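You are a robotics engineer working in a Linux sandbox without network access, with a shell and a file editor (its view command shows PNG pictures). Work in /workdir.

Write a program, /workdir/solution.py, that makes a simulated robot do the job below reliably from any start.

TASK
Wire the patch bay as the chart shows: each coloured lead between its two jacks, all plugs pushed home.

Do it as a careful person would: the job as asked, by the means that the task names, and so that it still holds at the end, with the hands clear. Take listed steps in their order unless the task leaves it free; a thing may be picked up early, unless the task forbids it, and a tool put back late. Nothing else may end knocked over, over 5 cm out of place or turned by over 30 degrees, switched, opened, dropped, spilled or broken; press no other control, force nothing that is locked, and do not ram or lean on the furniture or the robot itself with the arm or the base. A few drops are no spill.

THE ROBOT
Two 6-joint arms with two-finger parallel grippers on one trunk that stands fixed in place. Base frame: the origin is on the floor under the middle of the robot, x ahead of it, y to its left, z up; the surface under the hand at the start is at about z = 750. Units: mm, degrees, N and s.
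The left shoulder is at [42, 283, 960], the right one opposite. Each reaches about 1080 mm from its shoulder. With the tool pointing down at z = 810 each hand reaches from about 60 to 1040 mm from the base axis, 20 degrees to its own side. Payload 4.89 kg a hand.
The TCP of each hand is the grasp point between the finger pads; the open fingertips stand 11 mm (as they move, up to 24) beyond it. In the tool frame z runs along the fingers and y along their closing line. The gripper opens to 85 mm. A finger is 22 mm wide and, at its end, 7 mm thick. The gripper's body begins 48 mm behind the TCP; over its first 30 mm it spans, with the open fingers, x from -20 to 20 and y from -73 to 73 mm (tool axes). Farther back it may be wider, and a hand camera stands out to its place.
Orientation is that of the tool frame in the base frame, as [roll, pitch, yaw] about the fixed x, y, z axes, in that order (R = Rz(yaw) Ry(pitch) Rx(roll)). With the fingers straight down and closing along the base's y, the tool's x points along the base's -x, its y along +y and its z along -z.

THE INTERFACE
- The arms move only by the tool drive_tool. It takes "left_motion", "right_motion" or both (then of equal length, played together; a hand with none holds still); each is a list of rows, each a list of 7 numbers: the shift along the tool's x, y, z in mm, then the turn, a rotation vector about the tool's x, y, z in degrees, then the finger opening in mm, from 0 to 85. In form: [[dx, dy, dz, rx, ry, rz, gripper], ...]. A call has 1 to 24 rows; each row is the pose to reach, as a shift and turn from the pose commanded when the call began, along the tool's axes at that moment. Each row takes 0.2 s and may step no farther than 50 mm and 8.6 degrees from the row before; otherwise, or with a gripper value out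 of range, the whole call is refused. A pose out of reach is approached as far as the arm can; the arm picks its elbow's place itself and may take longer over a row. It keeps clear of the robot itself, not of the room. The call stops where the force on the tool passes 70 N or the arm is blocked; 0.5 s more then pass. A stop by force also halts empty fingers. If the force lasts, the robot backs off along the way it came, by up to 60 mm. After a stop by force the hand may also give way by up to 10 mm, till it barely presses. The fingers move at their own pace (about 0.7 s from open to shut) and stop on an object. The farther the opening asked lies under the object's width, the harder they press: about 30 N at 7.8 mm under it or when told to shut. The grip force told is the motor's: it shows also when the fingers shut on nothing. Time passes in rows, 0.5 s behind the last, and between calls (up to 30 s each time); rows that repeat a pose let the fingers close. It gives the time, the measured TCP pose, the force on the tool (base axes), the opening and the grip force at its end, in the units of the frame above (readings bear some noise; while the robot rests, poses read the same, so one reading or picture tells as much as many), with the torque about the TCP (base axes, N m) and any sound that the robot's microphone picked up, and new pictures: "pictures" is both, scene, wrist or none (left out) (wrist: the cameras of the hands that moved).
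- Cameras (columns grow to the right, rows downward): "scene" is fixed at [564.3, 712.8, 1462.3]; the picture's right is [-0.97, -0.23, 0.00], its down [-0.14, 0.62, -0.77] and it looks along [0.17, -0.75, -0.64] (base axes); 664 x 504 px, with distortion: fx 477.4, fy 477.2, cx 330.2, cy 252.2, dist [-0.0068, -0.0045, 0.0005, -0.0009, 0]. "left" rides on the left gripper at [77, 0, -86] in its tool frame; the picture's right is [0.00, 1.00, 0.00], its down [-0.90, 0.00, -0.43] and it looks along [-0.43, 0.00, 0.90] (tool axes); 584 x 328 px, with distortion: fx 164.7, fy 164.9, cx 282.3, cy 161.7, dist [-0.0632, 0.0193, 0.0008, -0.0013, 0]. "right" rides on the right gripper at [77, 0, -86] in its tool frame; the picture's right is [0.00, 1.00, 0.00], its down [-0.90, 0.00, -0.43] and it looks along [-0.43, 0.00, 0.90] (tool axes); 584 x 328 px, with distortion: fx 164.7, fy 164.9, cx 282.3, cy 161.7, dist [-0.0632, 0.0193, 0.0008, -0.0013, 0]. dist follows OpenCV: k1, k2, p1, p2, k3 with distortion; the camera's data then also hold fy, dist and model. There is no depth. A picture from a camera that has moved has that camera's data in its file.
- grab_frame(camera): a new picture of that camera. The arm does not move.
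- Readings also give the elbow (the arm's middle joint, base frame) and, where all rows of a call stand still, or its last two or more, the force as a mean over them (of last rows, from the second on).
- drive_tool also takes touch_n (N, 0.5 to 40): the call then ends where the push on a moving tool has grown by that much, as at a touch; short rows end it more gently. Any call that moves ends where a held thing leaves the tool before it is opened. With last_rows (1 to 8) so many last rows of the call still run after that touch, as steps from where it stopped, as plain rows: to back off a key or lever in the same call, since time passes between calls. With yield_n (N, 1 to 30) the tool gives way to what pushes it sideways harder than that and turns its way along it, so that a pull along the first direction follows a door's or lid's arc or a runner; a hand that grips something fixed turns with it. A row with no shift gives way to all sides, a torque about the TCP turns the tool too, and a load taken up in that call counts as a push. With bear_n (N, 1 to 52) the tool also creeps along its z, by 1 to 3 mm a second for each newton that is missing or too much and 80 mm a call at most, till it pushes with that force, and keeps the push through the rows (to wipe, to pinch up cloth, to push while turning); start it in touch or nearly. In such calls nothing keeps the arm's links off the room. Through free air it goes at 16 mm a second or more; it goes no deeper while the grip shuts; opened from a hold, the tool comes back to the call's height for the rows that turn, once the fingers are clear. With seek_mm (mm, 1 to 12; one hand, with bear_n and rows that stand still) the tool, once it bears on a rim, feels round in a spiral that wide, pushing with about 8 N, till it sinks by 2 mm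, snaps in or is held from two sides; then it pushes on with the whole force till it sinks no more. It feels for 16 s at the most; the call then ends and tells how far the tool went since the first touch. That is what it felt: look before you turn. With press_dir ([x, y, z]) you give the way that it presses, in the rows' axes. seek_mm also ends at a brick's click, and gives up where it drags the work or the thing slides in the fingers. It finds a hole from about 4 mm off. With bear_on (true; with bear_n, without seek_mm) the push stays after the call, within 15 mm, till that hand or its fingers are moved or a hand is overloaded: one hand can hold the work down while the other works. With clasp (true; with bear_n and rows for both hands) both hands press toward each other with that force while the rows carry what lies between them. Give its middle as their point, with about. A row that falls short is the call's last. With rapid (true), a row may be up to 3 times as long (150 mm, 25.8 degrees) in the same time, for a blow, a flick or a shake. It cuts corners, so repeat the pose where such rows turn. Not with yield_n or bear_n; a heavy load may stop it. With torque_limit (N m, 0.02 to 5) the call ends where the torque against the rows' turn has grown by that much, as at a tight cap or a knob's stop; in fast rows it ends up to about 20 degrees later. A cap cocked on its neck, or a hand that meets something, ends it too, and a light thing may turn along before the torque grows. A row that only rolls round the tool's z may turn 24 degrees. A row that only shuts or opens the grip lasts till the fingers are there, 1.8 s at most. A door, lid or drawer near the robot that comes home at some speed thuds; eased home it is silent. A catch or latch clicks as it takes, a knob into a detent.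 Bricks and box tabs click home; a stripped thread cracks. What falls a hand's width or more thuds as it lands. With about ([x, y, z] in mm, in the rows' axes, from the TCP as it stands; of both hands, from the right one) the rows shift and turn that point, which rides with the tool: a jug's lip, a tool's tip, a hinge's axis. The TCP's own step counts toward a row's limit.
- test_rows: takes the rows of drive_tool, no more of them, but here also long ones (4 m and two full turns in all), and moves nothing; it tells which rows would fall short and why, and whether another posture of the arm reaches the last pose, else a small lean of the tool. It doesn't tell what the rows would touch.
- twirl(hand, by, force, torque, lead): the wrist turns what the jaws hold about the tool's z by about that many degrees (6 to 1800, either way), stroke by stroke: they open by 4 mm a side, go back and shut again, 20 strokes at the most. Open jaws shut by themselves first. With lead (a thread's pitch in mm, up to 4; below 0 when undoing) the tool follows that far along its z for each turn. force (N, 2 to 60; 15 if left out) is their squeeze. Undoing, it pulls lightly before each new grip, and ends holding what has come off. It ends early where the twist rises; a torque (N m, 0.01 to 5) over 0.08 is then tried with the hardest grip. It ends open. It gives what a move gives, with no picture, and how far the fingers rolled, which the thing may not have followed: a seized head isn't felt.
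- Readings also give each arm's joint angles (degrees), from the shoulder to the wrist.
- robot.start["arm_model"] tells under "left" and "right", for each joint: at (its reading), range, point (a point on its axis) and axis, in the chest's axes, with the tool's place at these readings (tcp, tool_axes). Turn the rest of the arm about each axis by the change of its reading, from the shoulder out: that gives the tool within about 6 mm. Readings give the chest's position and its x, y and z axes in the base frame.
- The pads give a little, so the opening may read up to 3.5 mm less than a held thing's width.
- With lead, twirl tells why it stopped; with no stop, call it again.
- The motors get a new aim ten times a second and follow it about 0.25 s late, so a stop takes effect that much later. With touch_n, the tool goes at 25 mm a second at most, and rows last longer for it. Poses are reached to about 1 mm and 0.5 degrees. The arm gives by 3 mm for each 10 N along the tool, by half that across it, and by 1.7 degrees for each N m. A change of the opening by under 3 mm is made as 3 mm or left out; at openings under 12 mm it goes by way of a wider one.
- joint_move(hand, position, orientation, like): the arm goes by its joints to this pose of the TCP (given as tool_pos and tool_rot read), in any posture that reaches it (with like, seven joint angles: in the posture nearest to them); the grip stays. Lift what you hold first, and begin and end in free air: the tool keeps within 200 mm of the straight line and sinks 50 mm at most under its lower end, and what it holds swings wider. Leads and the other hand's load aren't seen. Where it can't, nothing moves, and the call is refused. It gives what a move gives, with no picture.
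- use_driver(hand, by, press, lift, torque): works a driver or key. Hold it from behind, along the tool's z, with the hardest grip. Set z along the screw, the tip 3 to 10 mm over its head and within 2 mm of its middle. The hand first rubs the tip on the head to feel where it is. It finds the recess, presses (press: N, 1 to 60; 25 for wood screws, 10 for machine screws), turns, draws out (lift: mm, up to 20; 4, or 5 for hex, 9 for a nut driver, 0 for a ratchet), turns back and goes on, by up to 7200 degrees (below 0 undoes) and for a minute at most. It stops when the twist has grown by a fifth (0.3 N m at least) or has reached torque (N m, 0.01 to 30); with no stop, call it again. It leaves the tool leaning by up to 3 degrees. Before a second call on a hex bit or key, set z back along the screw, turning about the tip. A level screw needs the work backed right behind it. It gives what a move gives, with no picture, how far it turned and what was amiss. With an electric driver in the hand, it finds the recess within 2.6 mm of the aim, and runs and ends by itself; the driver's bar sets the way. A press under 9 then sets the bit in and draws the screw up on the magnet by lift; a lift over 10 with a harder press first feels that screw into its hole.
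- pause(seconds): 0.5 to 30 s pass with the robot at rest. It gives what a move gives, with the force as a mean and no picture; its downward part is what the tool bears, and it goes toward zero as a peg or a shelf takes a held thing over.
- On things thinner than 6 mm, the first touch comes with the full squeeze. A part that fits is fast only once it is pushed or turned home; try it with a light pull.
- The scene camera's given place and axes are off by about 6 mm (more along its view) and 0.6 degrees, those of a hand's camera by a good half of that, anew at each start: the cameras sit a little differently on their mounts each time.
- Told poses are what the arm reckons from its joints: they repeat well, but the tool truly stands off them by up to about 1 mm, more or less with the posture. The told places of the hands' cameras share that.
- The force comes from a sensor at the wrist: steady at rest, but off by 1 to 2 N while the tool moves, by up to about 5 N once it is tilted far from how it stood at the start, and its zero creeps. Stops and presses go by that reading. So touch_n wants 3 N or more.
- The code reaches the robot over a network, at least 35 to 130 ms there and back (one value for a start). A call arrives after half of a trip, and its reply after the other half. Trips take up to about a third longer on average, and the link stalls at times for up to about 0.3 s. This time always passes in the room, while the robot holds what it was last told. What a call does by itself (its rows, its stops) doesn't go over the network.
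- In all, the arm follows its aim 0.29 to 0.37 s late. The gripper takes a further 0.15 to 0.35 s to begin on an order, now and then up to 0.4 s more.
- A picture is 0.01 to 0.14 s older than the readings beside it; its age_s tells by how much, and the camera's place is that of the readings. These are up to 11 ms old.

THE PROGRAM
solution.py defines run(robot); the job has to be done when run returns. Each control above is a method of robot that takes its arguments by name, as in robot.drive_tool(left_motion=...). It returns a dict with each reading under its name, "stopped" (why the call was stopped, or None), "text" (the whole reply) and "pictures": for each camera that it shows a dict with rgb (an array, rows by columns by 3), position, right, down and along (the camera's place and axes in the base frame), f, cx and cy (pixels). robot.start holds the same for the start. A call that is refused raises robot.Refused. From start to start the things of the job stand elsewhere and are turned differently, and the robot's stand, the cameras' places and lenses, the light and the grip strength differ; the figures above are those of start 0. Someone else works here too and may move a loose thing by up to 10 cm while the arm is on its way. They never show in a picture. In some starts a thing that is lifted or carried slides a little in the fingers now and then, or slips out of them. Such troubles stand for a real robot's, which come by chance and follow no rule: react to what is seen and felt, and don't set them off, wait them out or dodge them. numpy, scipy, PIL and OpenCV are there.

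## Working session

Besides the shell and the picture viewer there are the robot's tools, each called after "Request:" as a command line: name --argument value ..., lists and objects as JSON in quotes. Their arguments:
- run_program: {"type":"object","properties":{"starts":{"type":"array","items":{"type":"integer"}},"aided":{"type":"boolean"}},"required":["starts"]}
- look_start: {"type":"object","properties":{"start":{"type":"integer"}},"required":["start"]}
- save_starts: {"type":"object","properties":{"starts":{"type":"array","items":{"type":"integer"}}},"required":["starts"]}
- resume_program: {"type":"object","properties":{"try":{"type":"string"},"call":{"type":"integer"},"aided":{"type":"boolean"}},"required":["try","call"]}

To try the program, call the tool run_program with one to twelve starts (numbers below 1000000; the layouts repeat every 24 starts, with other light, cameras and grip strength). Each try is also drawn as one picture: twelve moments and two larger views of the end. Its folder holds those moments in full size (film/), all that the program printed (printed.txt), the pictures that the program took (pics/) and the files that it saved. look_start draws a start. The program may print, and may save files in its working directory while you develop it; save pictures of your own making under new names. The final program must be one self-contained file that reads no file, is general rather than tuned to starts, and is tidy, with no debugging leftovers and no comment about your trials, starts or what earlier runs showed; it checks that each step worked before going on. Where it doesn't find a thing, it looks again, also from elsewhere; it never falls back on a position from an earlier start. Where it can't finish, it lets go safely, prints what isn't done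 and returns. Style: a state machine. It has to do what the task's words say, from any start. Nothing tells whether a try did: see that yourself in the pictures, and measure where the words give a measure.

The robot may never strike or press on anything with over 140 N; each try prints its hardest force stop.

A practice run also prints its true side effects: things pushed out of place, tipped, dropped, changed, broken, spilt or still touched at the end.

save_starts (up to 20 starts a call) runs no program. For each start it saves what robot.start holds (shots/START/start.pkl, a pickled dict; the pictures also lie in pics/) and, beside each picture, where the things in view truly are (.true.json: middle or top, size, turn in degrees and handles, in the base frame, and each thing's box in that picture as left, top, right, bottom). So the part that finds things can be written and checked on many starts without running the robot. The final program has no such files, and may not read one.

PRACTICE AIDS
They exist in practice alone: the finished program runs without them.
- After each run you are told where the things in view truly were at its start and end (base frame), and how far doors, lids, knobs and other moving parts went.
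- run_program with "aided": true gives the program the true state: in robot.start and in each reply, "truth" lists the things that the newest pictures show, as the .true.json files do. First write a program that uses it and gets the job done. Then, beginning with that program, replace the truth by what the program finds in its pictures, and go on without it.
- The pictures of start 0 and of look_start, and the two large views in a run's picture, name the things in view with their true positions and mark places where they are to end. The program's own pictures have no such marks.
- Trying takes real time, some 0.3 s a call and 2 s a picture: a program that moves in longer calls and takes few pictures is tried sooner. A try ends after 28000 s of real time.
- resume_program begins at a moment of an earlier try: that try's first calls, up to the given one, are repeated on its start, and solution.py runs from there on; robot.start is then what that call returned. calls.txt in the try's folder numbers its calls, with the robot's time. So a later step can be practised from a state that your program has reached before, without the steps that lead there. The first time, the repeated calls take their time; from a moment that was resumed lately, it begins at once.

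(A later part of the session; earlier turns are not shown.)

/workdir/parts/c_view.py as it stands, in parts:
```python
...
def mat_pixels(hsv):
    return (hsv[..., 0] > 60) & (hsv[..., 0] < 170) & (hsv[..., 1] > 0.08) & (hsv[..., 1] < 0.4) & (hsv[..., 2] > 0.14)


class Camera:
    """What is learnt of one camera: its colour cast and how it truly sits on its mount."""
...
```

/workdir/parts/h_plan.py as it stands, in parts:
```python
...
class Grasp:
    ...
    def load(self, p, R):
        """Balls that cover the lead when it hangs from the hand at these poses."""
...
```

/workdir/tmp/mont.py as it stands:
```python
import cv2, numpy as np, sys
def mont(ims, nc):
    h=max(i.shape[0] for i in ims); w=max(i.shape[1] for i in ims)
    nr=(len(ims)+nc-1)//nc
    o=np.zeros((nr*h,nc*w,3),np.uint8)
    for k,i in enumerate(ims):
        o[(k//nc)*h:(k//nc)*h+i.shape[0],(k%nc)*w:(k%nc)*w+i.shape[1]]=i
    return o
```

```bash
cd /workdir && cat parts/g_space.py
```

```text
# ------------------------------------------------------------ room to move in

BLOCKED = 1000.0


def penalty(gap, berth, limit=0.0):
    """Nothing for a gap that exceeds the limit by the berth, BLOCKED and more for one under the limit."""
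    return 6.0 * ramp(gap, limit + berth, limit) ** 2 + (gap < limit) * (BLOCKED + 10.0 * (limit - gap))


class Clutter:
    """Beads that the hand must not touch, beads of cords that give way, and zones to stay out of."""

    def __init__(self, rigid, soft, zones=None):
        self.rigid, self.soft = np.concatenate([NO_BEADS, *rigid]), np.concatenate([NO_BEADS, *soft])
        self.strict, self.zones = zones is not None, zones or []
        self.tree = cKDTree(np.concatenate([self.rigid[:, :3], self.soft[:, :3], [[0.0, 0.0, -1e4]]]))

    def plus(self, rigid=(), soft=()):
        return Clutter([self.rigid, *rigid], [self.soft, *soft])

    def distance(self, points, most):
        return np.minimum(self.tree.query(points, distance_upper_bound=most)[0], most)


@dataclasses.dataclass(frozen=True)
class Outlook:
    """Where a camera may stand, how far apart its views should be and how high in the picture the thing should show.

    The camera may be asked to keep to one side of the thing, and out of line with its twin."""
    distances: tuple
    elevations: tuple
    apart: float = 65.0
    raised: float = 18.0
    side: np.ndarray = None
    twin: np.ndarray = None


class Space:
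    """Everything that the arms must keep clear of, and what it costs to come near it."""

    def __init__(self, arms, table):
        self.arms, self.table = arms, table
        self.bay = self.chart = None
        self.lying = {}
        self.seated = {}
        self.loose = {}
        self.sags = {}
        self.chance = np.random.default_rng(0)

    def jacks_of(self, colour):
        return [jack for jack, holder in self.seated.items() if holder == colour]

    def taken(self):
        """The jacks that a plug is home in or stands in."""
        return [jack for jack in JACKS if jack in self.seated or any(rests_in(plug, self.bay, jack) for plug in self.loose.values())]

    def ends(self, colour):
        """The two plugs of a lead that has one or both of them home."""
        plugs = [seated_plug(self.bay, jack) for jack in self.jacks_of(colour)]
        return plugs if len(plugs) == 2 else [plugs[0], self.loose[colour]]

    def cord(self, colour):
        return self.sags.get(colour, Sag()).beads(arch(*self.ends(colour)))

    def wired(self, wiring):
        """This space as it would be with the given leads in their jacks."""
        space = copy.copy(self)
        space.seated = self.seated | {jack: colour for colour, jacks in wiring.items() for jack in jacks}
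        space.sags = self.sags | {colour: Sag() for colour, jacks in wiring.items() if len(self.jacks_of(colour)) < len(jacks)}
        space.lying = {colour: lead for colour, lead in self.lying.items() if colour not in wiring}
        return space

    def shifted(self, colour, plug):
        """This space as it would be with a lead's loose plug elsewhere."""
        space = copy.copy(self)
        space.loose, space.sags = self.loose | {colour: plug}, self.sags | {colour: Sag()}
        return space

    def spans(self):
        """The two ends on the panel of each lead that is wired."""
        ends = ([self.bay.jack(jack) for jack in self.jacks_of(colour)] for colour in dict.fromkeys(self.seated.values()))
        return [pair for pair in ends if len(pair) == 2]

    def under_chart(self, colour):
        """Whether a lying lead's cord runs out of sight at the chart's foot."""
        lead = self.lying[colour]
        return len(lead.plugs) == 2 and 0 < len(lead.cord) < 18 and self.chart.box().distance(lead.cord[:, :3]).min() < 20.0

    def fixtures(self):
        """The bay and the chart; until they are found, a block over the middle of the table stands in for them."""
        if self.bay is None or self.chart is None:
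            table = self.table
            return [table.block((table.front + 120, table.back), (table.right + 200, table.left - 200), (0.0, 280.0))]
        return [self.bay.box(), self.chart.box(12.0)]

    def clutter(self, without=None, strict=False):
        """The leads. Strictly, a zone round each standing one is closed, since the hand could hook its cord."""
        rigid = [lead.beads for colour, lead in self.lying.items() if colour != without]
        soft, zones = [], []
        for colour in sorted(set(self.seated.values()) - {without}):
            plugs, cord = self.ends(colour), self.cord(colour)
            rigid += [own[own[:, 2] > PANEL_Z] if k < len(self.jacks_of(colour)) else own
                      for k, own in enumerate(plug.beads() for plug in plugs)]
            soft += [cord, beads(np.linspace(cord[:11:2, :3], cord[:-12:-2, :3], 5)[1:-1], 0.0)]
            feet = flat([plug.at(TIP) for plug in plugs] + list(cord[5::4, :3]))
            axes = frame(UP, feet[1] - feet[0] + 1e-3)
            low, high, doubt = (feet @ axes).min(0), (feet @ axes).max(0), 24.0 if plugs[1].score else 55.0
            zones.append(Box(axes @ (low + high) / 2 + UP * (PANEL_Z + ARCH_HEIGHT / 2), axes, (high - low) / 2 + [doubt, doubt, ARCH_HEIGHT / 2]))
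        return Clutter(rigid, soft, zones if strict else None)

    def cost(self, arm, p, R, opening, clutter, berth=6.0, load=None):
        """The cost of each tool pose; `load` gives the balls that a carried lead fills at such poses."""
        shape = np.broadcast_shapes(p.shape[:-1], R.shape[:-2])
        p, R = np.broadcast_to(p, shape + (3,)).reshape(-1, 3), np.broadcast_to(R, shape + (3, 3)).reshape(-1, 3, 3)
        _, room, joints = arm.kinematics.solve(p, R)
        cost = 2.0 * ramp(room, 15.0, 0.0) ** 2 + (room < 0) * (BLOCKED - 10.0 * room)
        boxes = self.table.surroundings()[1:] + self.fixtures() + clutter.zones
        reachable = np.flatnonzero(room >= 0)
        for k in range(0, len(reachable), 500):
            part = reachable[k:k + 500]
            cost[part] += (self._arm_cost(arm, p[part], R[part], joints[part], clutter, boxes)
                           + self._hand_cost(p[part], R[part], hand_shape(opening), clutter, boxes, berth))
            if load is not None:
                cost[part] += self._load_cost(*load(p[part], R[part]), clutter, boxes)
        return cost.reshape(shape)

    def _arm_cost(self, arm, p, R, joints, clutter, boxes):
        balls, radii = link_balls(arm_links(arm.kinematics.base, joints, p, R))
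        gap = (np.min([box.distance(balls) for box in boxes] + [balls[..., 2] - TABLE_Z], axis=0) - radii).min(1)
        hand = np.stack([p - 20 * R[..., 2], p - 90 * R[..., 2], p + R @ (CAMERA_AT - [10, 0, 10])], 1)
        own = segment_distance(hand, joints[:, None, 0], joints[:, None, 1]).min(1) - 100.0
        other = next(a for a in self.arms if a is not arm)
        apart = other.waiting.query(np.concatenate([balls[:, 5:], hand], 1), distance_upper_bound=190.0)[0].min(1) - 125.0
        leads = (clutter.distance(balls[:, -13:], 90.0) - radii[-13:]).min(1)
        return penalty(np.min([gap, own, apart], axis=0), 22.0, 6.0) + 2 * ramp(leads, 30.0, 0.0) + 10 * ramp(leads, 5.0, -20.0)

    def _hand_cost(self, p, R, shape, clutter, boxes, berth):
        corners = p[:, None] + shape.corners @ R.transpose(0, 2, 1)
        cost = penalty(corners[..., 2].min(1) - TABLE_Z, max(berth - 6.0, 0.01))
        middle = p - 55 * R[..., 2]
        gap = np.full(len(p), FAR)
        for box in boxes:
            near = box.distance(middle) < 135 + berth
            gap[near] = np.minimum(gap[near], box.distance(corners[near]).min(1, initial=FAR))

        def gaps(things):
            inside = np.all((things[:, :3] > middle.min(0) - 170) & (things[:, :3] < middle.max(0) + 170), axis=1)
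            local = (things[inside, :3] - p[:, None]).astype(np.float32) @ R.astype(np.float32)
            return shape.distance(local) - things[inside, 3], things[inside, 3], local

        rims = beads(np.concatenate([box.rim(10.0) for box in self.fixtures()] + [box.rim(20.0) for box in clutter.zones]), 0.0)
        cost += penalty(np.minimum(gap, gaps(rims)[0].min(1, initial=FAR)), berth, 0.5)
        cost += penalty(gaps(clutter.rigid)[0].min(1, initial=FAR), 2.0 + berth, -1.0)
        soft, radii, local = gaps(clutter.soft)
        cost += 8.0 * np.sum(shape.between_fingers(local) & (radii > 0), axis=1)
        cost += 12.0 * ramp(np.where(radii > 0, soft + radii, FAR).min(1, initial=FAR), 3.0, -4.0)
        return cost + (np.maximum(berth - soft, 0.0) / (2.0 + 1.5 * radii + berth)).sum(1)

    def _load_cost(self, balls, radii, clutter, boxes):
        dragging = ramp((balls[..., 2] - radii).min(1), TABLE_Z + 10.0, TABLE_Z - 30.0) * (3.0 if clutter.strict else 0.3)
        balls = np.maximum(balls, [-np.inf, -np.inf, TABLE_Z])
        gap = (np.min([box.distance(balls) for box in boxes], axis=0) - radii).min(1)
        leads = (clutter.distance(balls, 90.0) - radii).min(1)
        return (np.minimum(penalty(gap, 25.0, -8.0), np.inf if clutter.strict else 4.0) + 2.0 * ramp(leads, 12.0, -15.0)
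                + dragging + 1.5 * ramp(self.table.margin(balls).min(1), 70.0, -30.0) ** 2)

    def viewpoint(self, arm, points, outlook, taken=()):
        """A pose from which the hand camera shows the points, unlike the views taken: (cost, place, axes)."""
        clutter = self.clutter(strict=True)
        points = points[spread_out(points, np.linalg.norm(points - points.mean(0), axis=1), np.ptp(points, axis=0).max() / 4, 12)]
        target = points.mean(0)
        around = np.array([heading(azimuth) * np.cos(np.radians(elevation)) + UP * np.sin(np.radians(elevation))
                           for azimuth in np.arange(0.0, 360.0, 20.0) for elevation in outlook.elevations])
        eyes = target + np.concatenate([around * distance for distance in outlook.distances])
        sight = unit(target - eyes)
        R = frame(sight, UP)[:, None] @ spin(UP * np.arange(0.0, 360.0, 45.0)[:, None]) @ spin([0.0, CAMERA_TILT - outlook.raised, 0.0])
        p = eyes[:, None] - R @ CAMERA_AT

        local = ((points - p[..., None, :]) @ R - CAMERA_AT) @ CAMERA_AXES
        x, y = np.abs(local[..., 0] / local[..., 2]), local[..., 1] / local[..., 2]
        framed = (x < 1.3) & (y > -0.88) & (y < np.minimum(0.8, 0.55 * np.maximum(x - 0.2, 0.0)))
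        ways = unit(eyes[:, None] - points)
        before = points[:, None] + ways[:, :, None] * np.arange(16.0, 130.0, 6.0)[:, None]
        behind = points[:, None] - ways[:, :, None] * np.arange(0.0, 240.0, 15.0)[:, None]
        hidden = 0.7 * ramp(clutter.distance(before, 20.0).min(-1), 14.0, 6.0)
        if self.bay is not None and self.chart is not None:
            on_chart = (self.chart.box(5.0).distance(behind) < 0) & (behind[..., 2] > TABLE_Z)
            hidden = np.max([hidden, on_chart.any(-1), *((box.distance(before) < 0).any(-1) for box in self.fixtures())], axis=0)
        cost = 10.0 * (1 - framed * (1 - hidden[:, None])).mean(-1) + 4.0 * np.log(np.linalg.norm(eyes - target, axis=1) / 100)[:, None]
        cost += np.abs(arm.kinematics.solve(p, R)[0] - arm.q).max(-1) / 90
        if outlook.side is not None:
            cost += 6.0 * ramp(angle_between(-flat(sight), outlook.side), 45.0, 100.0)[:, None]
        if outlook.twin is not None:
            cost += 3.0 * ramp(np.linalg.norm(np.cross(sight, outlook.twin - target), axis=1), 36.0, 18.0)[:, None]
        for view in taken:
            place, axes = view.pose()
            apart = angle_between(sight, target - place)
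            cost += 7.0 * ramp(np.minimum(apart, 180 - apart), outlook.apart, 5.0)[:, None] ** 2
            cost += ramp(angle_between(R[..., 1], axes[:, 0]), 90.0, 0.0)
        cost += self.cost(arm, p, R, OPEN, clutter, 18.0)
        best = np.unravel_index(np.argmin(cost), cost.shape)
        return cost[best], p[best], R[best]

    def rest_pose(self, arm):
        """Drawn back with the fingers down, as far from the middle of the table as the room allows."""
        middle = self.table.point(self.table.front + 200, (self.table.left + self.table.right) / 2)
        ahead = heading(bearing(middle - arm.kinematics.base) + np.arange(-75.0, 76.0, 5.0))
        p = flat(arm.kinematics.base) + 400 * ahead + UP * 1130.0
        R = frame(-UP, -ahead)
        cost = self.cost(arm, p, R, WIDE, self.clutter(strict=True), 30.0) - np.linalg.norm(p - middle, axis=1) / 100
        cost += 5.0 * ramp(np.abs(bearing(ahead)), 35.0, 55.0)
        return p[np.argmin(cost)], R[np.argmin(cost)]

    def mark(self, view, looker=None):
        """Notes which pixels of a view show an arm, the chart or the bay."""
        directions = sphere(30)
        for arm in self.arms:
            if arm is not looker:
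                for a, b, radius, _ in arm.links + [(arm.p, arm.p - 150 * arm.R[:, 2], 45.0, 0)]:
                    body = np.linspace(a, b, 5)[:, None] + radius * directions
                    view.clear *= 1 - view.cover(body.reshape(-1, 3))
        if self.chart is not None:
            view.on_chart = view.cover(self.chart.box(4.0).rim(10.0))
        if self.bay is not None:
            top = self.bay.box().rim(10.0)
            view.on_bay = view.cover(np.concatenate([top, top - UP * BAY_HEIGHT]), 1)
        return view


class Route:
    """A way through free air. Only its first and last stretch, straight out and in, may pass close to standing leads.

    If there is no such way, a daring one is taken, whose first and last stretch may lead anywhere.
    A hand with a load never rolls, since that would wind the lead round the fingers."""
    STEP, TURN_STEP, STEP_COST, STOP_COST, ENTANGLING = 18.0, 6.0, 0.06, 0.4, 28.0

    def __init__(self, space, arm, p, R, load):
        self.space, self.arm, self.load, self.kinematics = space, arm, load, arm.kinematics
        self.lenient, self.strict = space.clutter(), space.clutter(strict=True)
        self.nodes, self.exits, self.priced = [arm.q, self.kinematics.solve(p, R)[0]], set(), {}
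        self.path, self.daring = [0, 1], False
        if self.leg(0, 1).max() > 0.3:
            self.add_exits()
            self.path = self.explore((1.0, 1.6, 2.2, 1.3))
        if not self.path:
            self.daring = True
            self.path = self.explore((0.5, 1.0, 1.6))
        if not self.path:
            raise Setback("no free way was found")
        note("    route", "DARING" * self.daring, arm.name, self.path, [(self.leg(i, j).sum().round(1), self.leg(i, j).max().round(1)) for i, j in itertools.pairwise(self.path)])  #D

    def price(self, places, axes, clutter):
        return self.space.cost(self.arm, places, axes, self.arm.span, clutter, 16.0, self.load)

    def posed(self, q, i, j, share):
        """The poses at these joint readings; with a load, tilted so far from the tilt at one node to that at another."""
        places, axes = self.kinematics.pose(q)
        if self.load:
            first, last = self.kinematics.pose(np.array([self.nodes[i], self.nodes[j]]))[1][:, 2]
            axes = swing(turned(axes, first + (last - first) * share), UP) @ axes
        return places, axes

    def sweep(self, i, j, step, turn_step):
        a, b, share = self.nodes[i], self.nodes[j], np.linspace(0, 1, 61)
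        places, axes = self.posed(np.linspace(a, b, 61), i, j, share[:, None])
        turns = np.degrees(np.linalg.norm(np.diff(axes, axis=0), axis=(1, 2)) / np.sqrt(2))
        run = np.r_[0.0, np.cumsum(np.maximum(np.linalg.norm(np.diff(places, axis=0), axis=1) / step, turns / turn_step))]
        share = np.interp(np.linspace(0, run[-1], int(run[-1]) + 2)[1:], run, share)[:, None]
        return self.posed(a + (b - a) * share, i, j, share)

    def leg(self, i, j):
        """The costs along a leg. An arm that stands too close to something may draw back from it."""
        places, axes = self.sweep(i, j, self.STEP, self.TURN_STEP)
        cost = self.price(places, axes, self.lenient if (i, j) in self.exits else self.strict)
        if i == 0 and (i, j) in self.exits:
            excused = self.price(self.arm.p, self.arm.R, self.lenient)
            cost = np.where((cost >= BLOCKED) & (cost < excused + 15.0) & (np.arange(len(cost)) < 5), cost % BLOCKED / 20 + 6.0, cost)
        jumps = np.abs(np.diff(np.r_[[self.nodes[i]], self.kinematics.solve(places, axes)[0]], axis=0)).max(1)
        return cost + self.STEP_COST + BLOCKED * ((jumps > 40.0) | (i > 0) & (cost > self.ENTANGLING))

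    def add_free(self, places, axes, count):
        tries = self.kinematics.solve(places, axes)[0]
        detour = sum(np.abs(tries - end).max(1) for end in self.nodes[:2])
        merit = -self.price(places, axes, self.strict) - detour / 80
        free, first = merit > -BLOCKED, len(self.nodes)
        self.nodes += list(tries[free][spread_out(places[free], merit[free], 55.0, count)])
        return range(first, len(self.nodes))

    def add_exits(self):
        for end in (0, 1):
            place, axes = self.kinematics.pose(self.nodes[end])
            ways = [-flat(axes[:, 2]), self.space.table.axes[:, 1]]
            shifted = np.array([place + UP * up + way * out for up in (0, 50, 110, 190, 260) for out in (0, 70, 150, 240)
                                for way in ways[:1 + (out > 0 and up > 0)]][1:])
            nodes = self.add_free(shifted, np.broadcast_to(axes, (len(shifted), 3, 3)), 9)
            self.exits |= {(node, 1) if end else (0, node) for node in nodes}

    def add_stopovers(self, spread):
        chance, (a, b) = self.space.chance, self.nodes[:2]
        share = np.clip(chance.uniform(-0.3, 1.3, (200, 1)), 0.0, 1.0)
        tries = a + (b - a) * share + spread * chance.uniform([-20, -45, -20, -25, -15, -30], [20, 0, 45, 25, 15, 30], (200, 6))
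        self.add_free(*self.posed(tries, 0, 1, np.clip(share + chance.uniform(-0.5, 0.5, (200, 1)), 0.0, 1.0)), 14)

    def explore(self, spreads):
        for spread in spreads:
            self.add_stopovers(spread)
            if self.daring:
                self.exits = {leg for node in range(2, len(self.nodes)) for leg in ((0, node), (node, 1), (0, 1))}
                self.priced = {leg: cost for leg, cost in self.priced.items() if cost < BLOCKED}
            path = self.search()
            if path:
                return path
        return None

    def search(self):
        """The cheapest path, if there is one. Each leg is priced only once it lies on the path that looks best."""
        places, axes = self.kinematics.pose(np.array(self.nodes))
        own = self.price(places, axes, self.strict)
        turns = np.degrees(np.linalg.norm(axes[:, None] - axes, axis=(2, 3)) / np.sqrt(2))
        steps = np.maximum(np.linalg.norm(places[:, None] - places, axis=2) / self.STEP, turns / self.TURN_STEP)
        weights = self.STOP_COST + 1.5 * self.STEP_COST * steps + 0.5 * own[:, None] + own + BLOCKED * (own[:, None] >= BLOCKED)
        fresh = sorted(self.exits)
        while True:
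            self.priced.update({leg: self.STOP_COST + self.leg(*leg).sum() for leg in fresh if leg not in self.priced})
            for leg, weight in self.priced.items():
                weights[leg] = weight
            total, before = csgraph.dijkstra(weights, indices=0, return_predecessors=True)
            if total[1] >= BLOCKED:
                return None
            path = [1]
            while path[0] != 0:
                path.insert(0, int(before[path[0]]))
            fresh = [leg for leg in itertools.pairwise(path) if leg not in self.priced]
            if not fresh:
                return path

    def poses(self, pace):
        legs = [self.sweep(i, j, 40.0 * pace, 7.4 * pace) for i, j in itertools.pairwise(self.path)]
        return map(np.concatenate, zip(*legs))
```

Request:
save_starts --starts '[113,115,116,200,201,202,203,204,205,206,207,208,209,210,211,212,213,214,215,216]'

```text
shots/113: start.pkl, pics/000_scene.true.json, pics/000_right.true.json, pics/000_left.true.json
shots/115: start.pkl, pics/000_scene.true.json, pics/000_right.true.json, pics/000_left.true.json
shots/116: start.pkl, pics/000_scene.true.json, pics/000_right.true.json, pics/000_left.true.json
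shots/200: start.pkl, pics/000_scene.true.json, pics/000_right.true.json, pics/000_left.true.json
shots/201: start.pkl, pics/000_scene.true.json, pics/000_right.true.json, pics/000_left.true.json
shots/202: start.pkl, pics/000_scene.true.json, pics/000_right.true.json, pics/000_left.true.json
shots/203: start.pkl, pics/000_scene.true.json, pics/000_right.true.json, pics/000_left.true.json
shots/204: start.pkl, pics/000_scene.true.json, pics/000_right.true.json, pics/000_left.true.json
shots/205: start.pkl, pics/000_scene.true.json, pics/000_right.true.json, pics/000_left.true.json
shots/206: start.pkl, pics/000_scene.true.json, pics/000_right.true.json, pics/000_left.true.json
shots/207: start.pkl, pics/000_scene.true.json, pics/000_right.true.json, pics/000_left.true.json
shots/208: start.pkl, pics/000_scene.true.json, pics/000_right.true.json, pics/000_left.true.json
shots/209: start.pkl, pics/000_scene.true.json, pics/000_right.true.json, pics/000_left.true.json
shots/210: start.pkl, pics/000_scene.true.json, pics/000_right.true.json, pics/000_left.true.json
shots/211: start.pkl, pics/000_scene.true.json, pics/000_right.true.json, pics/000_left.true.json
shots/212: start.pkl, pics/000_scene.true.json, pics/000_right.true.json, pics/000_left.true.json
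shots/213: start.pkl, pics/000_scene.true.json, pics/000_right.true.json, pics/000_left.true.json
shots/214: start.pkl, pics/000_scene.true.json, pics/000_right.true.json, pics/000_left.true.json
shots/215: start.pkl, pics/000_scene.true.json, pics/000_right.true.json, pics/000_left.true.json
shots/216: start.pkl, pics/000_scene.true.json, pics/000_right.true.json, pics/000_left.true.json
```

```bash
cd /workdir && cat dev.py; sed -n 1,110p parts/d_room.py
```

```text
import glob,sys,pickle,json,time
def note(*a): print(*a)
for f in sorted(glob.glob('/workdir/parts/*.py')): exec(compile(open(f).read(),f,'exec'))
sys.path.insert(0,'/workdir/tmp')
from mont import mont
np.set_printoptions(suppress=True,linewidth=160,legacy="1.25")
def start_views(s):
    st=pickle.load(open(f'/workdir/shots/{s}/start.pkl','rb'))
    return st,[View(Camera(n,st['pictures'][n]),st['pictures'][n],None if n=='scene' else 85) for n in ('scene','left','right')]
def ld(run,n): return pickle.load(open(glob.glob(f'/workdir/runs/{run}*')[0]+f'/{n}.pkl','rb'))
def bgr(v): return np.ascontiguousarray((np.clip(v.rgb,0,1)*255).astype(np.uint8)[...,::-1])
class Fake:
    def __init__(s,st): s.start=st
def put(arm,p,R):
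    arm.read({arm.name+'_tool_pos':p,arm.name+'_tool_rot':Rotation.from_matrix(R).as_euler('xyz',degrees=True),arm.name+'_ft_force':[0,0,0],arm.name+'_gripper_width':28})
def fake_space(s):
    st,vs=start_views(s); T=Table(vs); V=vs[0]; arms=[Arm(Fake(st),n) for n in ('left','right')]; sp=Space(arms,T)
    sp.chart=search_chart(V,T.point(T.front+400,(T.left+T.right)/2),360,bearing(T.axes[:,0])-90+np.arange(-40,41,2.))[0]
    sp.bay=search_bay([V],T.point(T.front+280,(T.left+T.right)/2),300,bearing(T.axes[:,0])-90+np.arange(-35,36,1.),{})[0]
    sp.mark(V)
    for a in arms: put(a,*sp.rest_pose(a))
    return sp,V,sp.chart.read(V)
def draw(v,leads={},plugs=(),scale=1.0):
    im=cv2.resize(bgr(v),None,fx=scale,fy=scale,interpolation=cv2.INTER_CUBIC)
    def px(p): return tuple(np.clip((v.project(p)+.5)*scale-.5,-5000,5000).round().astype(int).tolist())
    ps=list(plugs)
    for c,l in leads.items():
        for b in l.cord: cv2.circle(im,px(b[:3]),1,(255,0,255),-1)
        ps+=l.plugs
    for p in ps:
        cv2.line(im,px(p.at(-16.)),px(p.at(16.)),(255,255,0),1); cv2.circle(im,px(p.at(TIP)),2,(0,255,255),1)
    return im
def cmp_plug(p,truth):
    if not truth: return None
    c,a=min(truth,key=lambda q:np.linalg.norm(q[0]-p.centre)); d=p.centre-c; al=d@a
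    return f'along {al:.1f} off {(d-al*a).round(1)} ang {angle_between(a,p.axis):.1f} score {p.score:.2f}'
def rundir(run): return (glob.glob(f'/workdir/runs/{run}')+sorted(glob.glob(f'/workdir/runs/{run}*')))[0]
def dd(run,n):
    r=rundir(run); d=pickle.load(open(f'{r}/d/{n:03d}.pkl','rb')); d['rgb']=cv2.imread(f'{r}/d/{n:03d}.png')[...,::-1].copy(); return d
def restore(run,n):
    """space with the state at picture n"""
    d=dd(run,n); s=int(rundir(run).split('start')[-1].split('_')[0])
    st=pickle.load(open(f'/workdir/shots/{s%24}/start.pkl','rb'))
    T=Table.__new__(Table); vars(T).update(d['table'])
    arms=[Arm(Fake(st),k) for k in ('left','right')]; sp=Space(arms,T)
    sp.bay=Bay(*d['bay']); sp.chart=Chart(*d['chart']); sp.seated=d['seated']; sp.loose={c:Plug(*v) for c,v in d['loose'].items()}
    sp.sags={c:Sag(*v) for c,v in d.get('sags',{}).items()}
    sp.lying={c:Lead(cord,[Plug(*p) for p in ps]) for c,(cord,ps) in d['lying'].items()}
    for _ in range(2):
        for a in arms: put(a,*sp.rest_pose(a)); a.stand_by()
    for a in arms: put(a,*d['arms'][a.name][:2]); a.width=d['arms'][a.name][2]
    return sp
def rview(run,n,sp=None):
    d=dd(run,n); cam=Camera(d['cam'],d); cam.mount=d['mount']; cam.gain=d['gain']; cam.mat_share=2.; cam.mat_level=d['mat_level']
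    v=View(cam,d,None if d['cam']=='scene' else d['arms'][d['cam']][2]); v.truth=d['truth']; v.n=n; v.d=d
    if sp:
        keep=[(a.p,a.R,a.width) for a in sp.arms]
        for a in sp.arms: put(a,*d['arms'][a.name][:2])
        sp.mark(v,next((a for a in sp.arms if a.name==d['cam']),None))
        for a,k in zip(sp.arms,keep): put(a,*k[:2]); a.width=k[2]
    return v
W={'red': [(0, 0), (1, 1)], 'blue': [(0, 1), (1, 0)], 'yellow': [(0, 2), (1, 3)], 'green': [(0, 3), (1, 5)], 'white': [(0, 4), (1, 4)], 'purple': [(0, 6), (1, 7)], 'orange': [(0, 7), (1, 6)]}
BGR={'red':(0,0,255),'blue':(255,80,0),'yellow':(0,230,230),'green':(0,180,0),'white':(255,255,255),'purple':(200,0,160),'orange':(0,130,255)}
def topmap(sp,extra=(),sc=1.0):
    T=sp.table; im=np.full((int(760*sc),int(1400*sc),3),60,np.uint8)
    def px(p): q=np.asarray(p)@T.axes; return int((T.left+30-q[1])*sc),int((T.front+680-q[0])*sc)
    cv2.rectangle(im,px(T.point(T.front,T.left)),px(T.point(T.back,T.right)),(90,110,90),-1)
    for b in sp.fixtures():
        for p in b.rim(4.): cv2.circle(im,px(p),1,(0,0,0),-1)
    for j in JACKS: cv2.circle(im,px(sp.bay.jack(j)),int(6*sc),BGR.get(sp.seated.get(j),(150,150,150)),-1 if j in sp.seated else 1)
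    for c,l in sp.lying.items():
        for b in l.beads: cv2.circle(im,px(b[:3]),int(b[3]*sc),BGR[c],1)
    for p in extra: cv2.circle(im,px(p),2,(255,0,255),-1)
    return im
def dump(*a): pass
def show(*a): pass
def against(*a): return ''
def fake_work(sp):
    w=Work.__new__(Work); w.space=sp; w.arms=sp.arms; return w
exec('def _truth'+open('/workdir/devhead.py').read().split('def _truth')[1].split('def dump')[0])
true_plugs=_truth

# ------------------------------------------------------------- table and bay

class Table:
    """The green top. Its axes point away from the robot and to the left; a wall runs along its right edge."""

    def __init__(self, views):
        step = 5.0
        grid = plane_grid(np.array([600.0, 0.0, TABLE_Z]), np.eye(3), (1100, 1400), step)
        green = np.zeros(grid.shape[:2], bool)
        for view in views:
            hsv = cv2.cvtColor(cv2.blur(view.rgb, (3, 3)), cv2.COLOR_RGB2HSV)
            mat = mat_pixels(hsv) & (hsv[..., 1] > 0.13) & (np.abs(hsv[..., 0] - 95) < 25)
            place = view.pose()[0]
            steep = np.linalg.norm(flat(grid - place), axis=-1) < 2.2 * (place[2] - TABLE_Z)
            green |= ndimage.binary_opening((view.sample(grid, mat * view.clear) > 0.5) & steep, np.ones((5, 5)))
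        labels, count = ndimage.label(ndimage.binary_closing(green, np.ones((9, 9))))
        if count == 0:
            raise Setback("the table is not in view")
        points = grid[labels == 1 + np.argmax(np.bincount(labels.ravel())[1:])]

        def extent(yaw):
            local = points @ frame(UP, heading(yaw))
            return np.percentile(local[:, :2], [0.3, 99.7], axis=0) + [[-4.0], [4.0]]

        def edge_sharpness(yaw):
            local = points @ frame(UP, heading(yaw))
            counts = [np.histogram(local[:, k], np.arange(-2000, 2000, 10.0))[0] for k in (0, 1)]
            return sum(np.sum(np.diff(ndimage.gaussian_filter1d(c.astype(float), 1.5)) ** 2) for c in counts)

        facing = bearing(points.mean(0))
        yaw = max(facing + np.arange(-44, 45, 0.5), key=edge_sharpness)
        self.axes = frame(UP, heading(yaw))
        (self.front, self.right), (self.back, self.left) = extent(yaw)

    def point(self, depth, side, height=0.0):
        return self.axes @ [depth, side, TABLE_Z + height]

    def block(self, depths, sides, heights):
        low, high = (self.point(*corner) for corner in zip(depths, sides, heights))
        return Box((low + high) / 2, self.axes, np.abs((high - low) @ self.axes) / 2)

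    def surroundings(self):
        """The top, the wall on the right with the board that hangs on it, and the things kept along the back."""
        far = 3000.0
        return [self.block((-far, far), (-far, far), (-far, 0.0)),
                self.block((-far, far), (-far, self.right + 12), (-far, far)),
                self.block((self.front - 345, self.front + 345), (-far, self.right + 70), (242.0, far)),
                self.block((self.front + 660, far), (-far, far), (-far, 280.0))]

    def margin(self, points):
        """Distance to the nearest edge, below 0 off the table."""
        depth, side, _ = np.moveaxis(points @ self.axes, -1, 0)
        return np.min([depth - self.front, self.back - depth, side - self.right, self.left - side], axis=0)


def ring_response(image, step):
    """Peaks at bright rings with a dark hole, in a top view with `step` mm a pixel."""
    n = int(12 / step)
    radius = np.hypot(*np.mgrid[-n:n + 1, -n:n + 1]) * step
    level = np.sqrt(np.maximum(image, 0.0))

    def zone(weight):
        return cv2.filter2D(level, -1, (weight / weight.sum()).astype(np.float32))

    hole = zone(ramp(radius, 3.5, 2.0))
    ring = ramp(np.abs(radius - 6.2), 2.4, 1.2)
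    around = zone(ramp(np.abs(radius - 11.0), 1.8, 0.8))
    y, x = np.mgrid[-n:n + 1, -n:n + 1]
    halves = [zone(ring * (side >= 0)) for side in (x, -x, y, -y)]
    return 0.5 * (np.min(halves, axis=0) + zone(ring)) - 0.6 * hole - 0.4 * around


class Bay:
    """The patch bay. Its axes run along the rows to the right, from the IN row to the OUT row, and up."""

    def __init__(self, centre, yaw):
        self.centre, self.yaw = np.array(centre, float), float(yaw)

    @property
    def axes(self):
        return frame(UP, heading(self.yaw))

    def jack(self, jack):
        row, column = jack
        return self.centre + self.axes @ [(column - (COLUMNS - 1) / 2) * PITCH, (0.5 - row) * ROW_GAP, 0.0]

    def bottom(self, jack):
        return self.jack(jack) - SHAFT * UP

    def jacks(self):
        return np.array([self.jack(j) for j in JACKS])

    def box(self):
        return Box(self.centre - UP * BAY_HEIGHT / 2, self.axes, np.r_[BAY_HALF, BAY_HEIGHT / 2])

    def sunk(self, tips):
        """How deep these tips would be in the case, where there is no jack to take them."""
        off_jack = np.linalg.norm(flat(tips[..., None, :] - self.jacks()), axis=-1).min(-1)
        return np.maximum(-2.0 - self.box().distance(tips), 0.0) * ramp(off_jack, 4.0, 8.0)


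def match_pattern(layers, size, pattern, yaws, edge):
    """Slides a weighted pattern of (layer, cell offset, weight) over top views: (cell, yaw, strength)."""
    n = size - 2 * edge
    best = (None, 0.0, -np.inf)
    for yaw in yaws:
        total = np.zeros((n, n), np.float32)
        for layer, offset, weight in pattern(yaw):
            i, j = np.round(offset[:2]).astype(int) + edge
```

```bash
cd /workdir && sed -n 110,240p parts/d_room.py; cat > tmp/h1.py <<'E'
from dev import *
import os
for s in sorted(int(x) for x in os.listdir('/workdir/shots')):
    st=pickle.load(open(f'/workdir/shots/{s}/start.pkl','rb'))
    P=st['pictures']
    out=[]
    for n in ('scene','left','right'):
        sm=cv2.blur(P[n]['rgb'].astype(np.float32)/255,(7,7)); hsv=cv2.cvtColor(sm,cv2.COLOR_RGB2HSV)
        m=mat_pixels(hsv); c=Camera(n,P[n])
        out.append(f"{m.mean():.2f} g{c.gain[0]:.2f},{c.gain[2]:.2f}")
    print(s,s%24,np.round(P['scene']['position']),np.round(P['scene']['along'],2),'|'.join(out))
E
./py tmp/h1.py
```

```text
            i, j = np.round(offset[:2]).astype(int) + edge
            total += weight * layers[layer][i:i + n, j:j + n]
        i, j = np.unravel_index(np.argmax(total), total.shape)
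        if total[i, j] > best[2]:
            best = ((i + edge, j + edge), yaw, float(total[i, j]))
    return best


def search_bay(views, centre, half, yaws, seated, step=2.0, slack=0):
    """Best match in the views of the open jacks and the plugs that are seated, each within the slack: (bay, strength)."""
    grid = plane_grid(flat(centre) + UP * PANEL_Z, np.eye(3), (half + 190, half + 190), step)
    layers, disc = collections.defaultdict(float), cv2.getStructuringElement(cv2.MORPH_ELLIPSE, (2 * int(slack / step) + 1,) * 2)
    for view in views:
        grey, clear = view.sample(grid, view.grey, view.clear)
        shown = {colour: 0.05 * view.sample(grid + UP * BARREL_HALF, view.mask(colour)) for colour in seated.values()}
        shown[None] = np.clip(ring_response(grey, step), -0.02, 0.1) * (cv2.erode(clear, np.ones((9, 9))) > 0.9)
        for key, layer in shown.items():
            layers[key] += cv2.GaussianBlur(cv2.dilate(layer, disc), (0, 0), 0.8 + slack / 3) / len(views)

    def pattern(yaw):
        bay = Bay(np.zeros(3), yaw)
        return ([(seated.get(jack), bay.jack(jack) / step, 1 / len(JACKS)) for jack in JACKS]
                + [(None, bay.jack(beyond) / step, -1 / len(JACKS)) for beyond in itertools.product((OUT, IN), (-1, COLUMNS))])

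    cell, yaw, strength = match_pattern(layers, len(grid), pattern, yaws, int(190 / step))
    return Bay(grid[cell], yaw), strength


def sight_jacks(view, bay, reach=5.0, skip=()):
    """The open jacks that show clearly near their expected places: [(view, jack, pixel)]."""
    step, found = 0.5, []
    place = view.pose()[0]
    for jack in JACKS:
        way = bay.jack(jack) - place
        if jack in skip or angle_between(way, -UP) > 58 or np.linalg.norm(way) > 340:
            continue
        grid = plane_grid(bay.jack(jack), bay.axes, (reach + 12, reach + 12), step)
        grey, clear = view.sample(grid, view.grey, view.clear)
        response = ring_response(grey, step)[24:-24, 24:-24]
        i, j = np.unravel_index(np.argmax(response), response.shape)
        inside = 0 < i < len(response) - 1 and 0 < j < len(response) - 1
        if not inside or response[i, j] < 0.1 or clear[i + 4:i + 45, j + 4:j + 45].min() < 0.9:
            continue
        shift = [0.5 * (a - c) / (a - 2 * b + c - 1e-9) for a, b, c in (response[i - 1:i + 2, j], response[i, j - 1:j + 2])]
        found.append((view, jack, view.project(grid[i + 24, j + 24] + step * bay.axes[:, :2] @ shift)))
    return found


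def fit_bay(sightings, bay, camera=None):
    """The bay's pose that explains the sightings; with a camera given, that camera's mount is fitted too."""
    groups = [(view, list(group)) for view, group in itertools.groupby(sightings, key=lambda s: s[0])]
    slack = np.r_[0.8, 0.8, 0.8, 0.15, 0.15, 0.15]

    def misfit(x):
        trial = Bay(bay.centre + x[:3], bay.yaw + x[3])
        parts = [x[:4] / [30.0, 30.0, 0.2, 5.0], x[4:10] / np.r_[3.0, 3.0, 5.0, 0.4, 0.4, 0.4]]
        for k, (view, group) in enumerate(groups):
            own = x[10 + 6 * k:16 + 6 * k]
            mount = (x[4:10] if view.camera is camera else view.camera.mount) + own * slack
            error = view.project([trial.jack(jack) for _, jack, _ in group], mount) - [pixel for _, _, pixel in group]
            parts += [np.arcsinh(error.ravel() / 0.4), own * 2.0]
        return np.concatenate(parts)

    x = optimize.least_squares(misfit, np.r_[np.zeros(4), camera.mount if camera else np.zeros(6), np.zeros(6 * len(groups))]).x
    if camera is not None:
        camera.mount = x[4:10]
    return Bay(bay.centre + flat(x[:3]), bay.yaw + x[3])


# ---------------------------------------------------------------------- chart

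class Chart:
    """The leaning chart. Its axes run to the right, up its face and out of it."""

    def __init__(self, foot, yaw):
        self.foot, self.yaw = np.array(foot, float), float(yaw)
        self.axes = frame(UP, heading(yaw)) @ spin([90.0 - CHART_LEAN, 0.0, 0.0])

    def spot(self, row, column):
        return self.foot + self.axes @ [(column - (COLUMNS - 1) / 2) * CHART_PITCH, CHART_ROWS[row], 0.0]

    def pattern(self):
        """The printed jacks count for a place, the paper between them against it."""
        spots = [(row, self.spot(row, column), 1 / len(JACKS)) for row, column in JACKS]
        return spots + [(row, self.spot(row, column - 0.5), -1 / len(JACKS))
                        for row in (OUT, IN) for column in range(COLUMNS + 1)]

    def box(self, border=0.0):
        """The board with the stand behind it."""
        return Box(self.foot + self.axes @ [0.0, CHART_LENGTH / 2, -100.0], self.axes,
                   np.array([CHART_WIDTH / 2, CHART_LENGTH / 2, 100.0]) + border)

    def read(self, view):
        """The wiring {colour: its two jacks}, or None if this view does not show it beyond doubt."""
        patch = plane_grid(np.zeros(3), self.axes, (2.0, 2.0), 2.0).reshape(-1, 3)
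        wiring = {}
        for row, column in JACKS:
            spot = self.spot(row, column) + patch
            beside = np.concatenate([self.spot(row, column + side) + patch for side in (-0.5, 0.5)])
            if view.sample(np.concatenate([spot, beside]), view.clear).min() < 0.9:
                return None
            fits = {colour: view.sample(spot, view.mask(colour)).mean() for colour in HUES}
            colour = max(fits, key=fits.get)
            if fits[colour] < 0.4:
                shade = view.sample(spot, view.grey).mean() / max(np.median(view.sample(beside, view.grey)), 0.01)
                colour = "white" if shade > 0.9 else None
            if colour:
                wiring.setdefault(colour, []).append((row, column))
        return wiring if wiring and all(len(jacks) == 2 for jacks in wiring.values()) else None


def ink(view):
    return cv2.GaussianBlur(np.max([view.mask(colour) for colour in HUES], axis=0), (0, 0), 1.6) * view.clear


def search_chart(view, centre, half, yaws, step=3.0):
    """Best match of the printed jack map in one view: (chart, strength)."""
    grid = plane_grid(flat(centre) + UP * TABLE_Z, np.eye(3), (half + 240, half + 240), step)
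    image = ink(view)
    layers = [view.sample(grid + UP * Chart(np.zeros(3), 0.0).spot(row, 0)[2], image) for row in (OUT, IN)]
    cell, yaw, strength = match_pattern(
        layers, len(grid), lambda yaw: [(row, spot / step, weight) for row, spot, weight in Chart(np.zeros(3), yaw).pattern()],
        yaws, int(240 / step))
    return Chart(grid[cell], yaw), strength
0 0 [ 564.  713. 1462.] [ 0.17 -0.75 -0.64] 0.26 g1.00,0.94|0.27 g1.04,0.92|0.22 g0.98,0.96
1 1 [ 606.  -51. 1929.] [ 0.12 -0.02 -0.99] 0.34 g1.02,0.98|0.15 g0.96,1.00|0.23 g1.03,0.96
2 2 [ 516.   44. 1909.] [ 0.21 -0.1  -0.97] 0.35 g0.99,1.00|0.18 g1.00,0.97|0.21 g1.00,0.97
3 3 [ 555.  131. 1890.] [ 0.05  0.34 -0.94] 0.32 g0.95,1.04|0.16 g0.92,1.09|0.13 g0.96,1.03
4 4 [ 459.  115. 1905.] [ 0.17 -0.14 -0.98] 0.28 g1.06,0.96|0.23 g1.00,0.99|0.30 g1.01,0.97
5 5 [ 597.  136. 1916.] [ 0.28 -0.16 -0.95] 0.49 g0.99,1.07|0.15 g1.03,1.02|0.20 g0.95,1.04
6 6 [ 586. -306. 1879.] [ 0.15  0.25 -0.96] 0.32 g1.01,1.04|0.28 g1.01,1.01|0.32 g1.01,1.00
7 7 [ 568. -174. 1915.] [ 0.24  0.06 -0.97] 0.43 g0.97,1.05|0.18 g1.02,1.01|0.16 g0.99,1.01
8 8 [ 490. -232. 1910.] [ 0.3   0.1  -0.95] 0.37 g0.99,1.01|0.25 g1.02,0.99|0.22 g1.01,0.97
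9 9 [ 552.  151. 2052.] [ 0.18 -0.15 -0.97] 0.33 g0.99,1.03|0.09 g1.01,1.01|0.13 g1.01,0.99
10 10 [ 405. -235. 2255.] [ 0.27  0.07 -0.96] 0.32 g0.98,1.07|0.26 g0.94,1.05|0.27 g0.99,0.99
11 11 [ 592. -196. 1940.] [ 0.15  0.04 -0.99] 0.34 g1.00,0.98|0.21 g1.01,1.00|0.14 g0.98,1.00
12 12 [ 544.  -77. 1900.] [ 0.15 -0.03 -0.99] 0.35 g1.04,1.03|0.19 g0.99,1.06|0.25 g0.97,1.05
13 13 [ 446. -283. 1993.] [ 0.3   0.11 -0.95] 0.41 g0.99,1.01|0.10 g1.01,0.98|0.15 g1.00,0.95
14 14 [ 517.  -44. 1940.] [ 0.23 -0.02 -0.97] 0.30 g1.02,0.99|0.16 g0.96,1.15|0.24 g0.96,0.97
15 15 [ 519. -159. 1884.] [ 0.21  0.04 -0.98] 0.41 g1.01,1.04|0.23 g0.98,1.07|0.16 g1.00,1.02
16 16 [ 483. -276. 1919.] [ 0.19  0.16 -0.97] 0.29 g1.01,1.00|0.19 g0.96,1.02|0.14 g0.98,0.99
17 17 [ 549. -127. 1901.] [ 0.12 -0.05 -0.99] 0.32 g0.96,1.01|0.19 g0.97,0.98|0.19 g0.99,0.97
18 18 [  42.  843. 1446.] [ 0.53 -0.71 -0.46] 0.22 g0.99,1.02|0.19 g1.02,0.97|0.22 g1.02,0.97
19 19 [ 547. -210. 1943.] [ 0.19  0.   -0.98] 0.34 g1.03,0.99|0.20 g0.99,1.00|0.20 g1.06,0.95
20 20 [ 487.   89. 1875.] [ 0.27 -0.13 -0.95] 0.25 g1.06,0.92|0.21 g1.05,0.96|0.23 g1.02,0.94
21 21 [ 446. -232. 1851.] [ 0.28  0.14 -0.95] 0.33 g1.00,0.97|0.37 g1.04,0.95|0.34 g1.00,0.95
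22 22 [ 533.   71. 1871.] [ 0.22 -0.18 -0.96] 0.32 g0.97,1.03|0.16 g0.97,1.02|0.12 g0.98,1.00
23 23 [ 597.  -43. 1903.] [ 0.24 -0.02 -0.97] 0.43 g1.02,0.98|0.22 g1.04,0.98|0.24 g1.03,0.97
113 17 [ 552.   80. 1874.] [ 0.2  -0.19 -0.96] 0.27 g0.97,1.05|0.28 g0.99,0.99|0.00 g1.00,1.00
115 19 [ 567.   90. 1926.] [ 0.19 -0.24 -0.95] 0.25 g1.00,1.01|0.23 g1.01,1.02|0.00 g1.00,1.00
116 20 [ 236.  679. 1274.] [ 0.61 -0.66 -0.44] 0.30 g1.05,0.93|0.24 g1.02,0.93|0.23 g1.02,0.93
200 8 [ 389.  -85. 2009.] [ 0.3  -0.02 -0.95] 0.30 g1.01,0.99|0.10 g0.99,0.99|0.16 g0.98,0.99
201 9 [ 604.  239. 1898.] [ 0.25 -0.25 -0.93] 0.39 g0.93,1.01|0.16 g0.99,0.94|0.20 g0.97,0.96
202 10 [ 500. -462. 1863.] [ 0.15  0.28 -0.95] 0.21 g0.96,0.99|0.27 g0.97,0.98|0.22 g0.95,0.98
203 11 [ 623. -222. 1942.] [ 0.08  0.07 -0.99] 0.23 g0.98,1.00|0.18 g0.99,1.00|0.18 g0.97,1.00
204 12 [ 481. -170. 1884.] [ 0.26  0.02 -0.96] 0.37 g1.04,0.99|0.23 g0.99,1.04|0.18 g1.01,0.97
205 13 [ 550. -336. 1857.] [ 0.19  0.18 -0.97] 0.27 g1.04,0.96|0.22 g1.03,0.92|0.17 g1.03,0.95
206 14 [ 510. -116. 1942.] [ 0.18 -0.02 -0.98] 0.35 g0.97,1.00|0.21 g0.99,1.00|0.27 g1.03,0.96
207 15 [ 602.  -79. 1905.] [ 0.14 -0.03 -0.99] 0.40 g1.02,1.02|0.23 g1.04,0.98|0.25 g0.97,1.02
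208 16 [ 392.  342. 2215.] [ 0.22 -0.28 -0.94] 0.31 g0.99,0.99|0.20 g0.98,1.00|0.30 g0.99,0.96
209 17 [ 498. -377. 1863.] [ 0.19  0.18 -0.96] 0.30 g1.01,1.00|0.29 g1.02,0.98|0.20 g0.96,1.01
210 18 [ 546. -227. 1858.] [ 0.23  0.07 -0.97] 0.47 g0.98,1.04|0.19 g0.98,1.03|0.21 g0.95,1.02
211 19 [ 424. -544. 2212.] [ 0.26  0.26 -0.93] 0.32 g0.98,0.99|0.23 g0.98,1.00|0.16 g0.96,0.99
212 20 [ 595. -114. 1917.] [ 0.18 -0.   -0.98] 0.41 g1.00,0.97|0.04 g1.00,1.00|0.21 g0.97,0.98
213 21 [ 556. -182. 1893.] [ 0.17  0.09 -0.98] 0.38 g0.96,0.96|0.28 g1.01,0.94|0.19 g1.11,0.89
214 22 [ 561.  -74. 2017.] [ 0.19 -0.06 -0.98] 0.36 g0.97,1.02|0.16 g1.00,1.02|0.08 g0.98,1.03
215 23 [ 595. -352. 1845.] [ 0.13  0.28 -0.95] 0.27 g1.00,0.98|0.20 g0.99,1.01|0.32 g1.01,0.98
216 0 [ 513. -156. 1907.] [ 0.22  0.   -0.98] 0.37 g0.99,1.08|0.23 g0.99,1.06|0.21 g0.97,1.06
```

```bash
cd /workdir && cat > tmp/h2.py <<'E'
from dev import *
ims=[]
for s in (113,115,212,213):
    st=pickle.load(open(f'/workdir/shots/{s}/start.pkl','rb'))
    row=[cv2.resize(st['pictures'][n]['rgb'][...,::-1],(468,263)) for n in ('left','right')]
    row.append(cv2.resize(st['pictures']['scene']['rgb'][...,::-1],(347,263)))
    ims.append(np.hstack(row))
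cv2.imwrite('/workdir/tmp/v.png',np.vstack(ims))
E
./py tmp/h2.py
```

```text
(no output)
```

View /workdir/tmp/v.png

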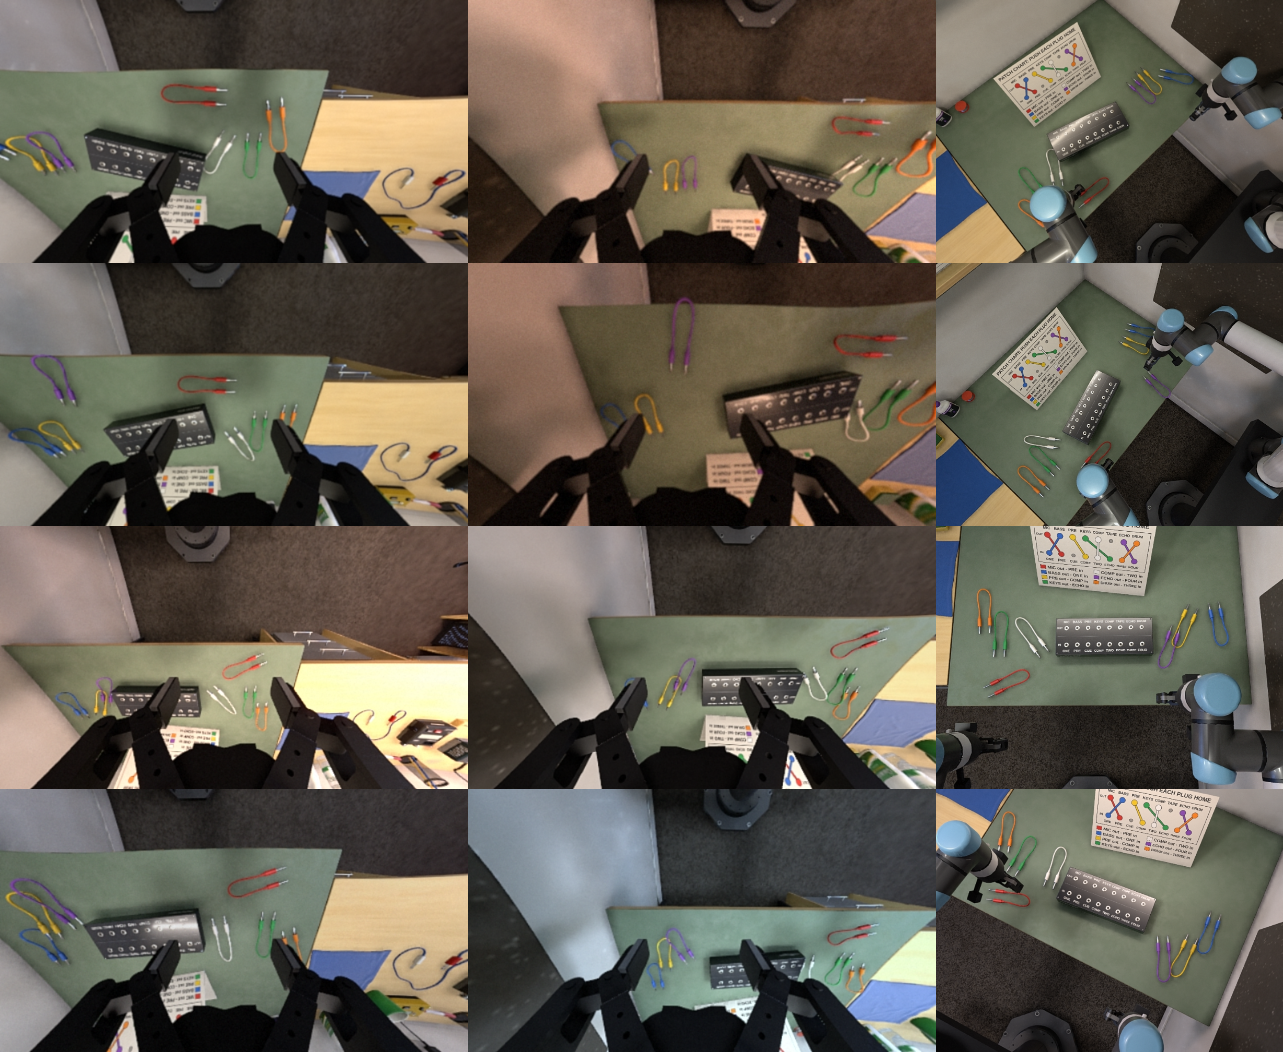

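Request:
save_starts --starts '[217,218,219,220,221,222,223,224,225,226,227,228,229,230,231,232,233,234,235,236]'

```text
shots/217: start.pkl, pics/000_scene.true.json, pics/000_right.true.json, pics/000_left.true.json
shots/218: start.pkl, pics/000_scene.true.json, pics/000_right.true.json, pics/000_left.true.json
shots/219: start.pkl, pics/000_scene.true.json, pics/000_right.true.json, pics/000_left.true.json
shots/220: start.pkl, pics/000_scene.true.json, pics/000_right.true.json, pics/000_left.true.json
shots/221: start.pkl, pics/000_scene.true.json, pics/000_right.true.json, pics/000_left.true.json
shots/222: start.pkl, pics/000_scene.true.json, pics/000_right.true.json, pics/000_left.true.json
shots/223: start.pkl, pics/000_scene.true.json, pics/000_right.true.json, pics/000_left.true.json
shots/224: start.pkl, pics/000_scene.true.json, pics/000_right.true.json, pics/000_left.true.json
shots/225: start.pkl, pics/000_scene.true.json, pics/000_right.true.json, pics/000_left.true.json
shots/226: start.pkl, pics/000_scene.true.json, pics/000_right.true.json, pics/000_left.true.json
shots/227: start.pkl, pics/000_scene.true.json, pics/000_right.true.json, pics/000_left.true.json
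shots/228: start.pkl, pics/000_scene.true.json, pics/000_right.true.json, pics/000_left.true.json
shots/229: start.pkl, pics/000_scene.true.json, pics/000_right.true.json, pics/000_left.true.json
shots/230: start.pkl, pics/000_scene.true.json, pics/000_right.true.json, pics/000_left.true.json
shots/231: start.pkl, pics/000_scene.true.json, pics/000_right.true.json, pics/000_left.true.json
shots/232: start.pkl, pics/000_scene.true.json, pics/000_right.true.json, pics/000_left.true.json
shots/233: start.pkl, pics/000_scene.true.json, pics/000_right.true.json, pics/000_left.true.json
shots/234: start.pkl, pics/000_scene.true.json, pics/000_right.true.json, pics/000_left.true.json
shots/235: start.pkl, pics/000_scene.true.json, pics/000_right.true.json, pics/000_left.true.json
shots/236: start.pkl, pics/000_scene.true.json, pics/000_right.true.json, pics/000_left.true.json
```

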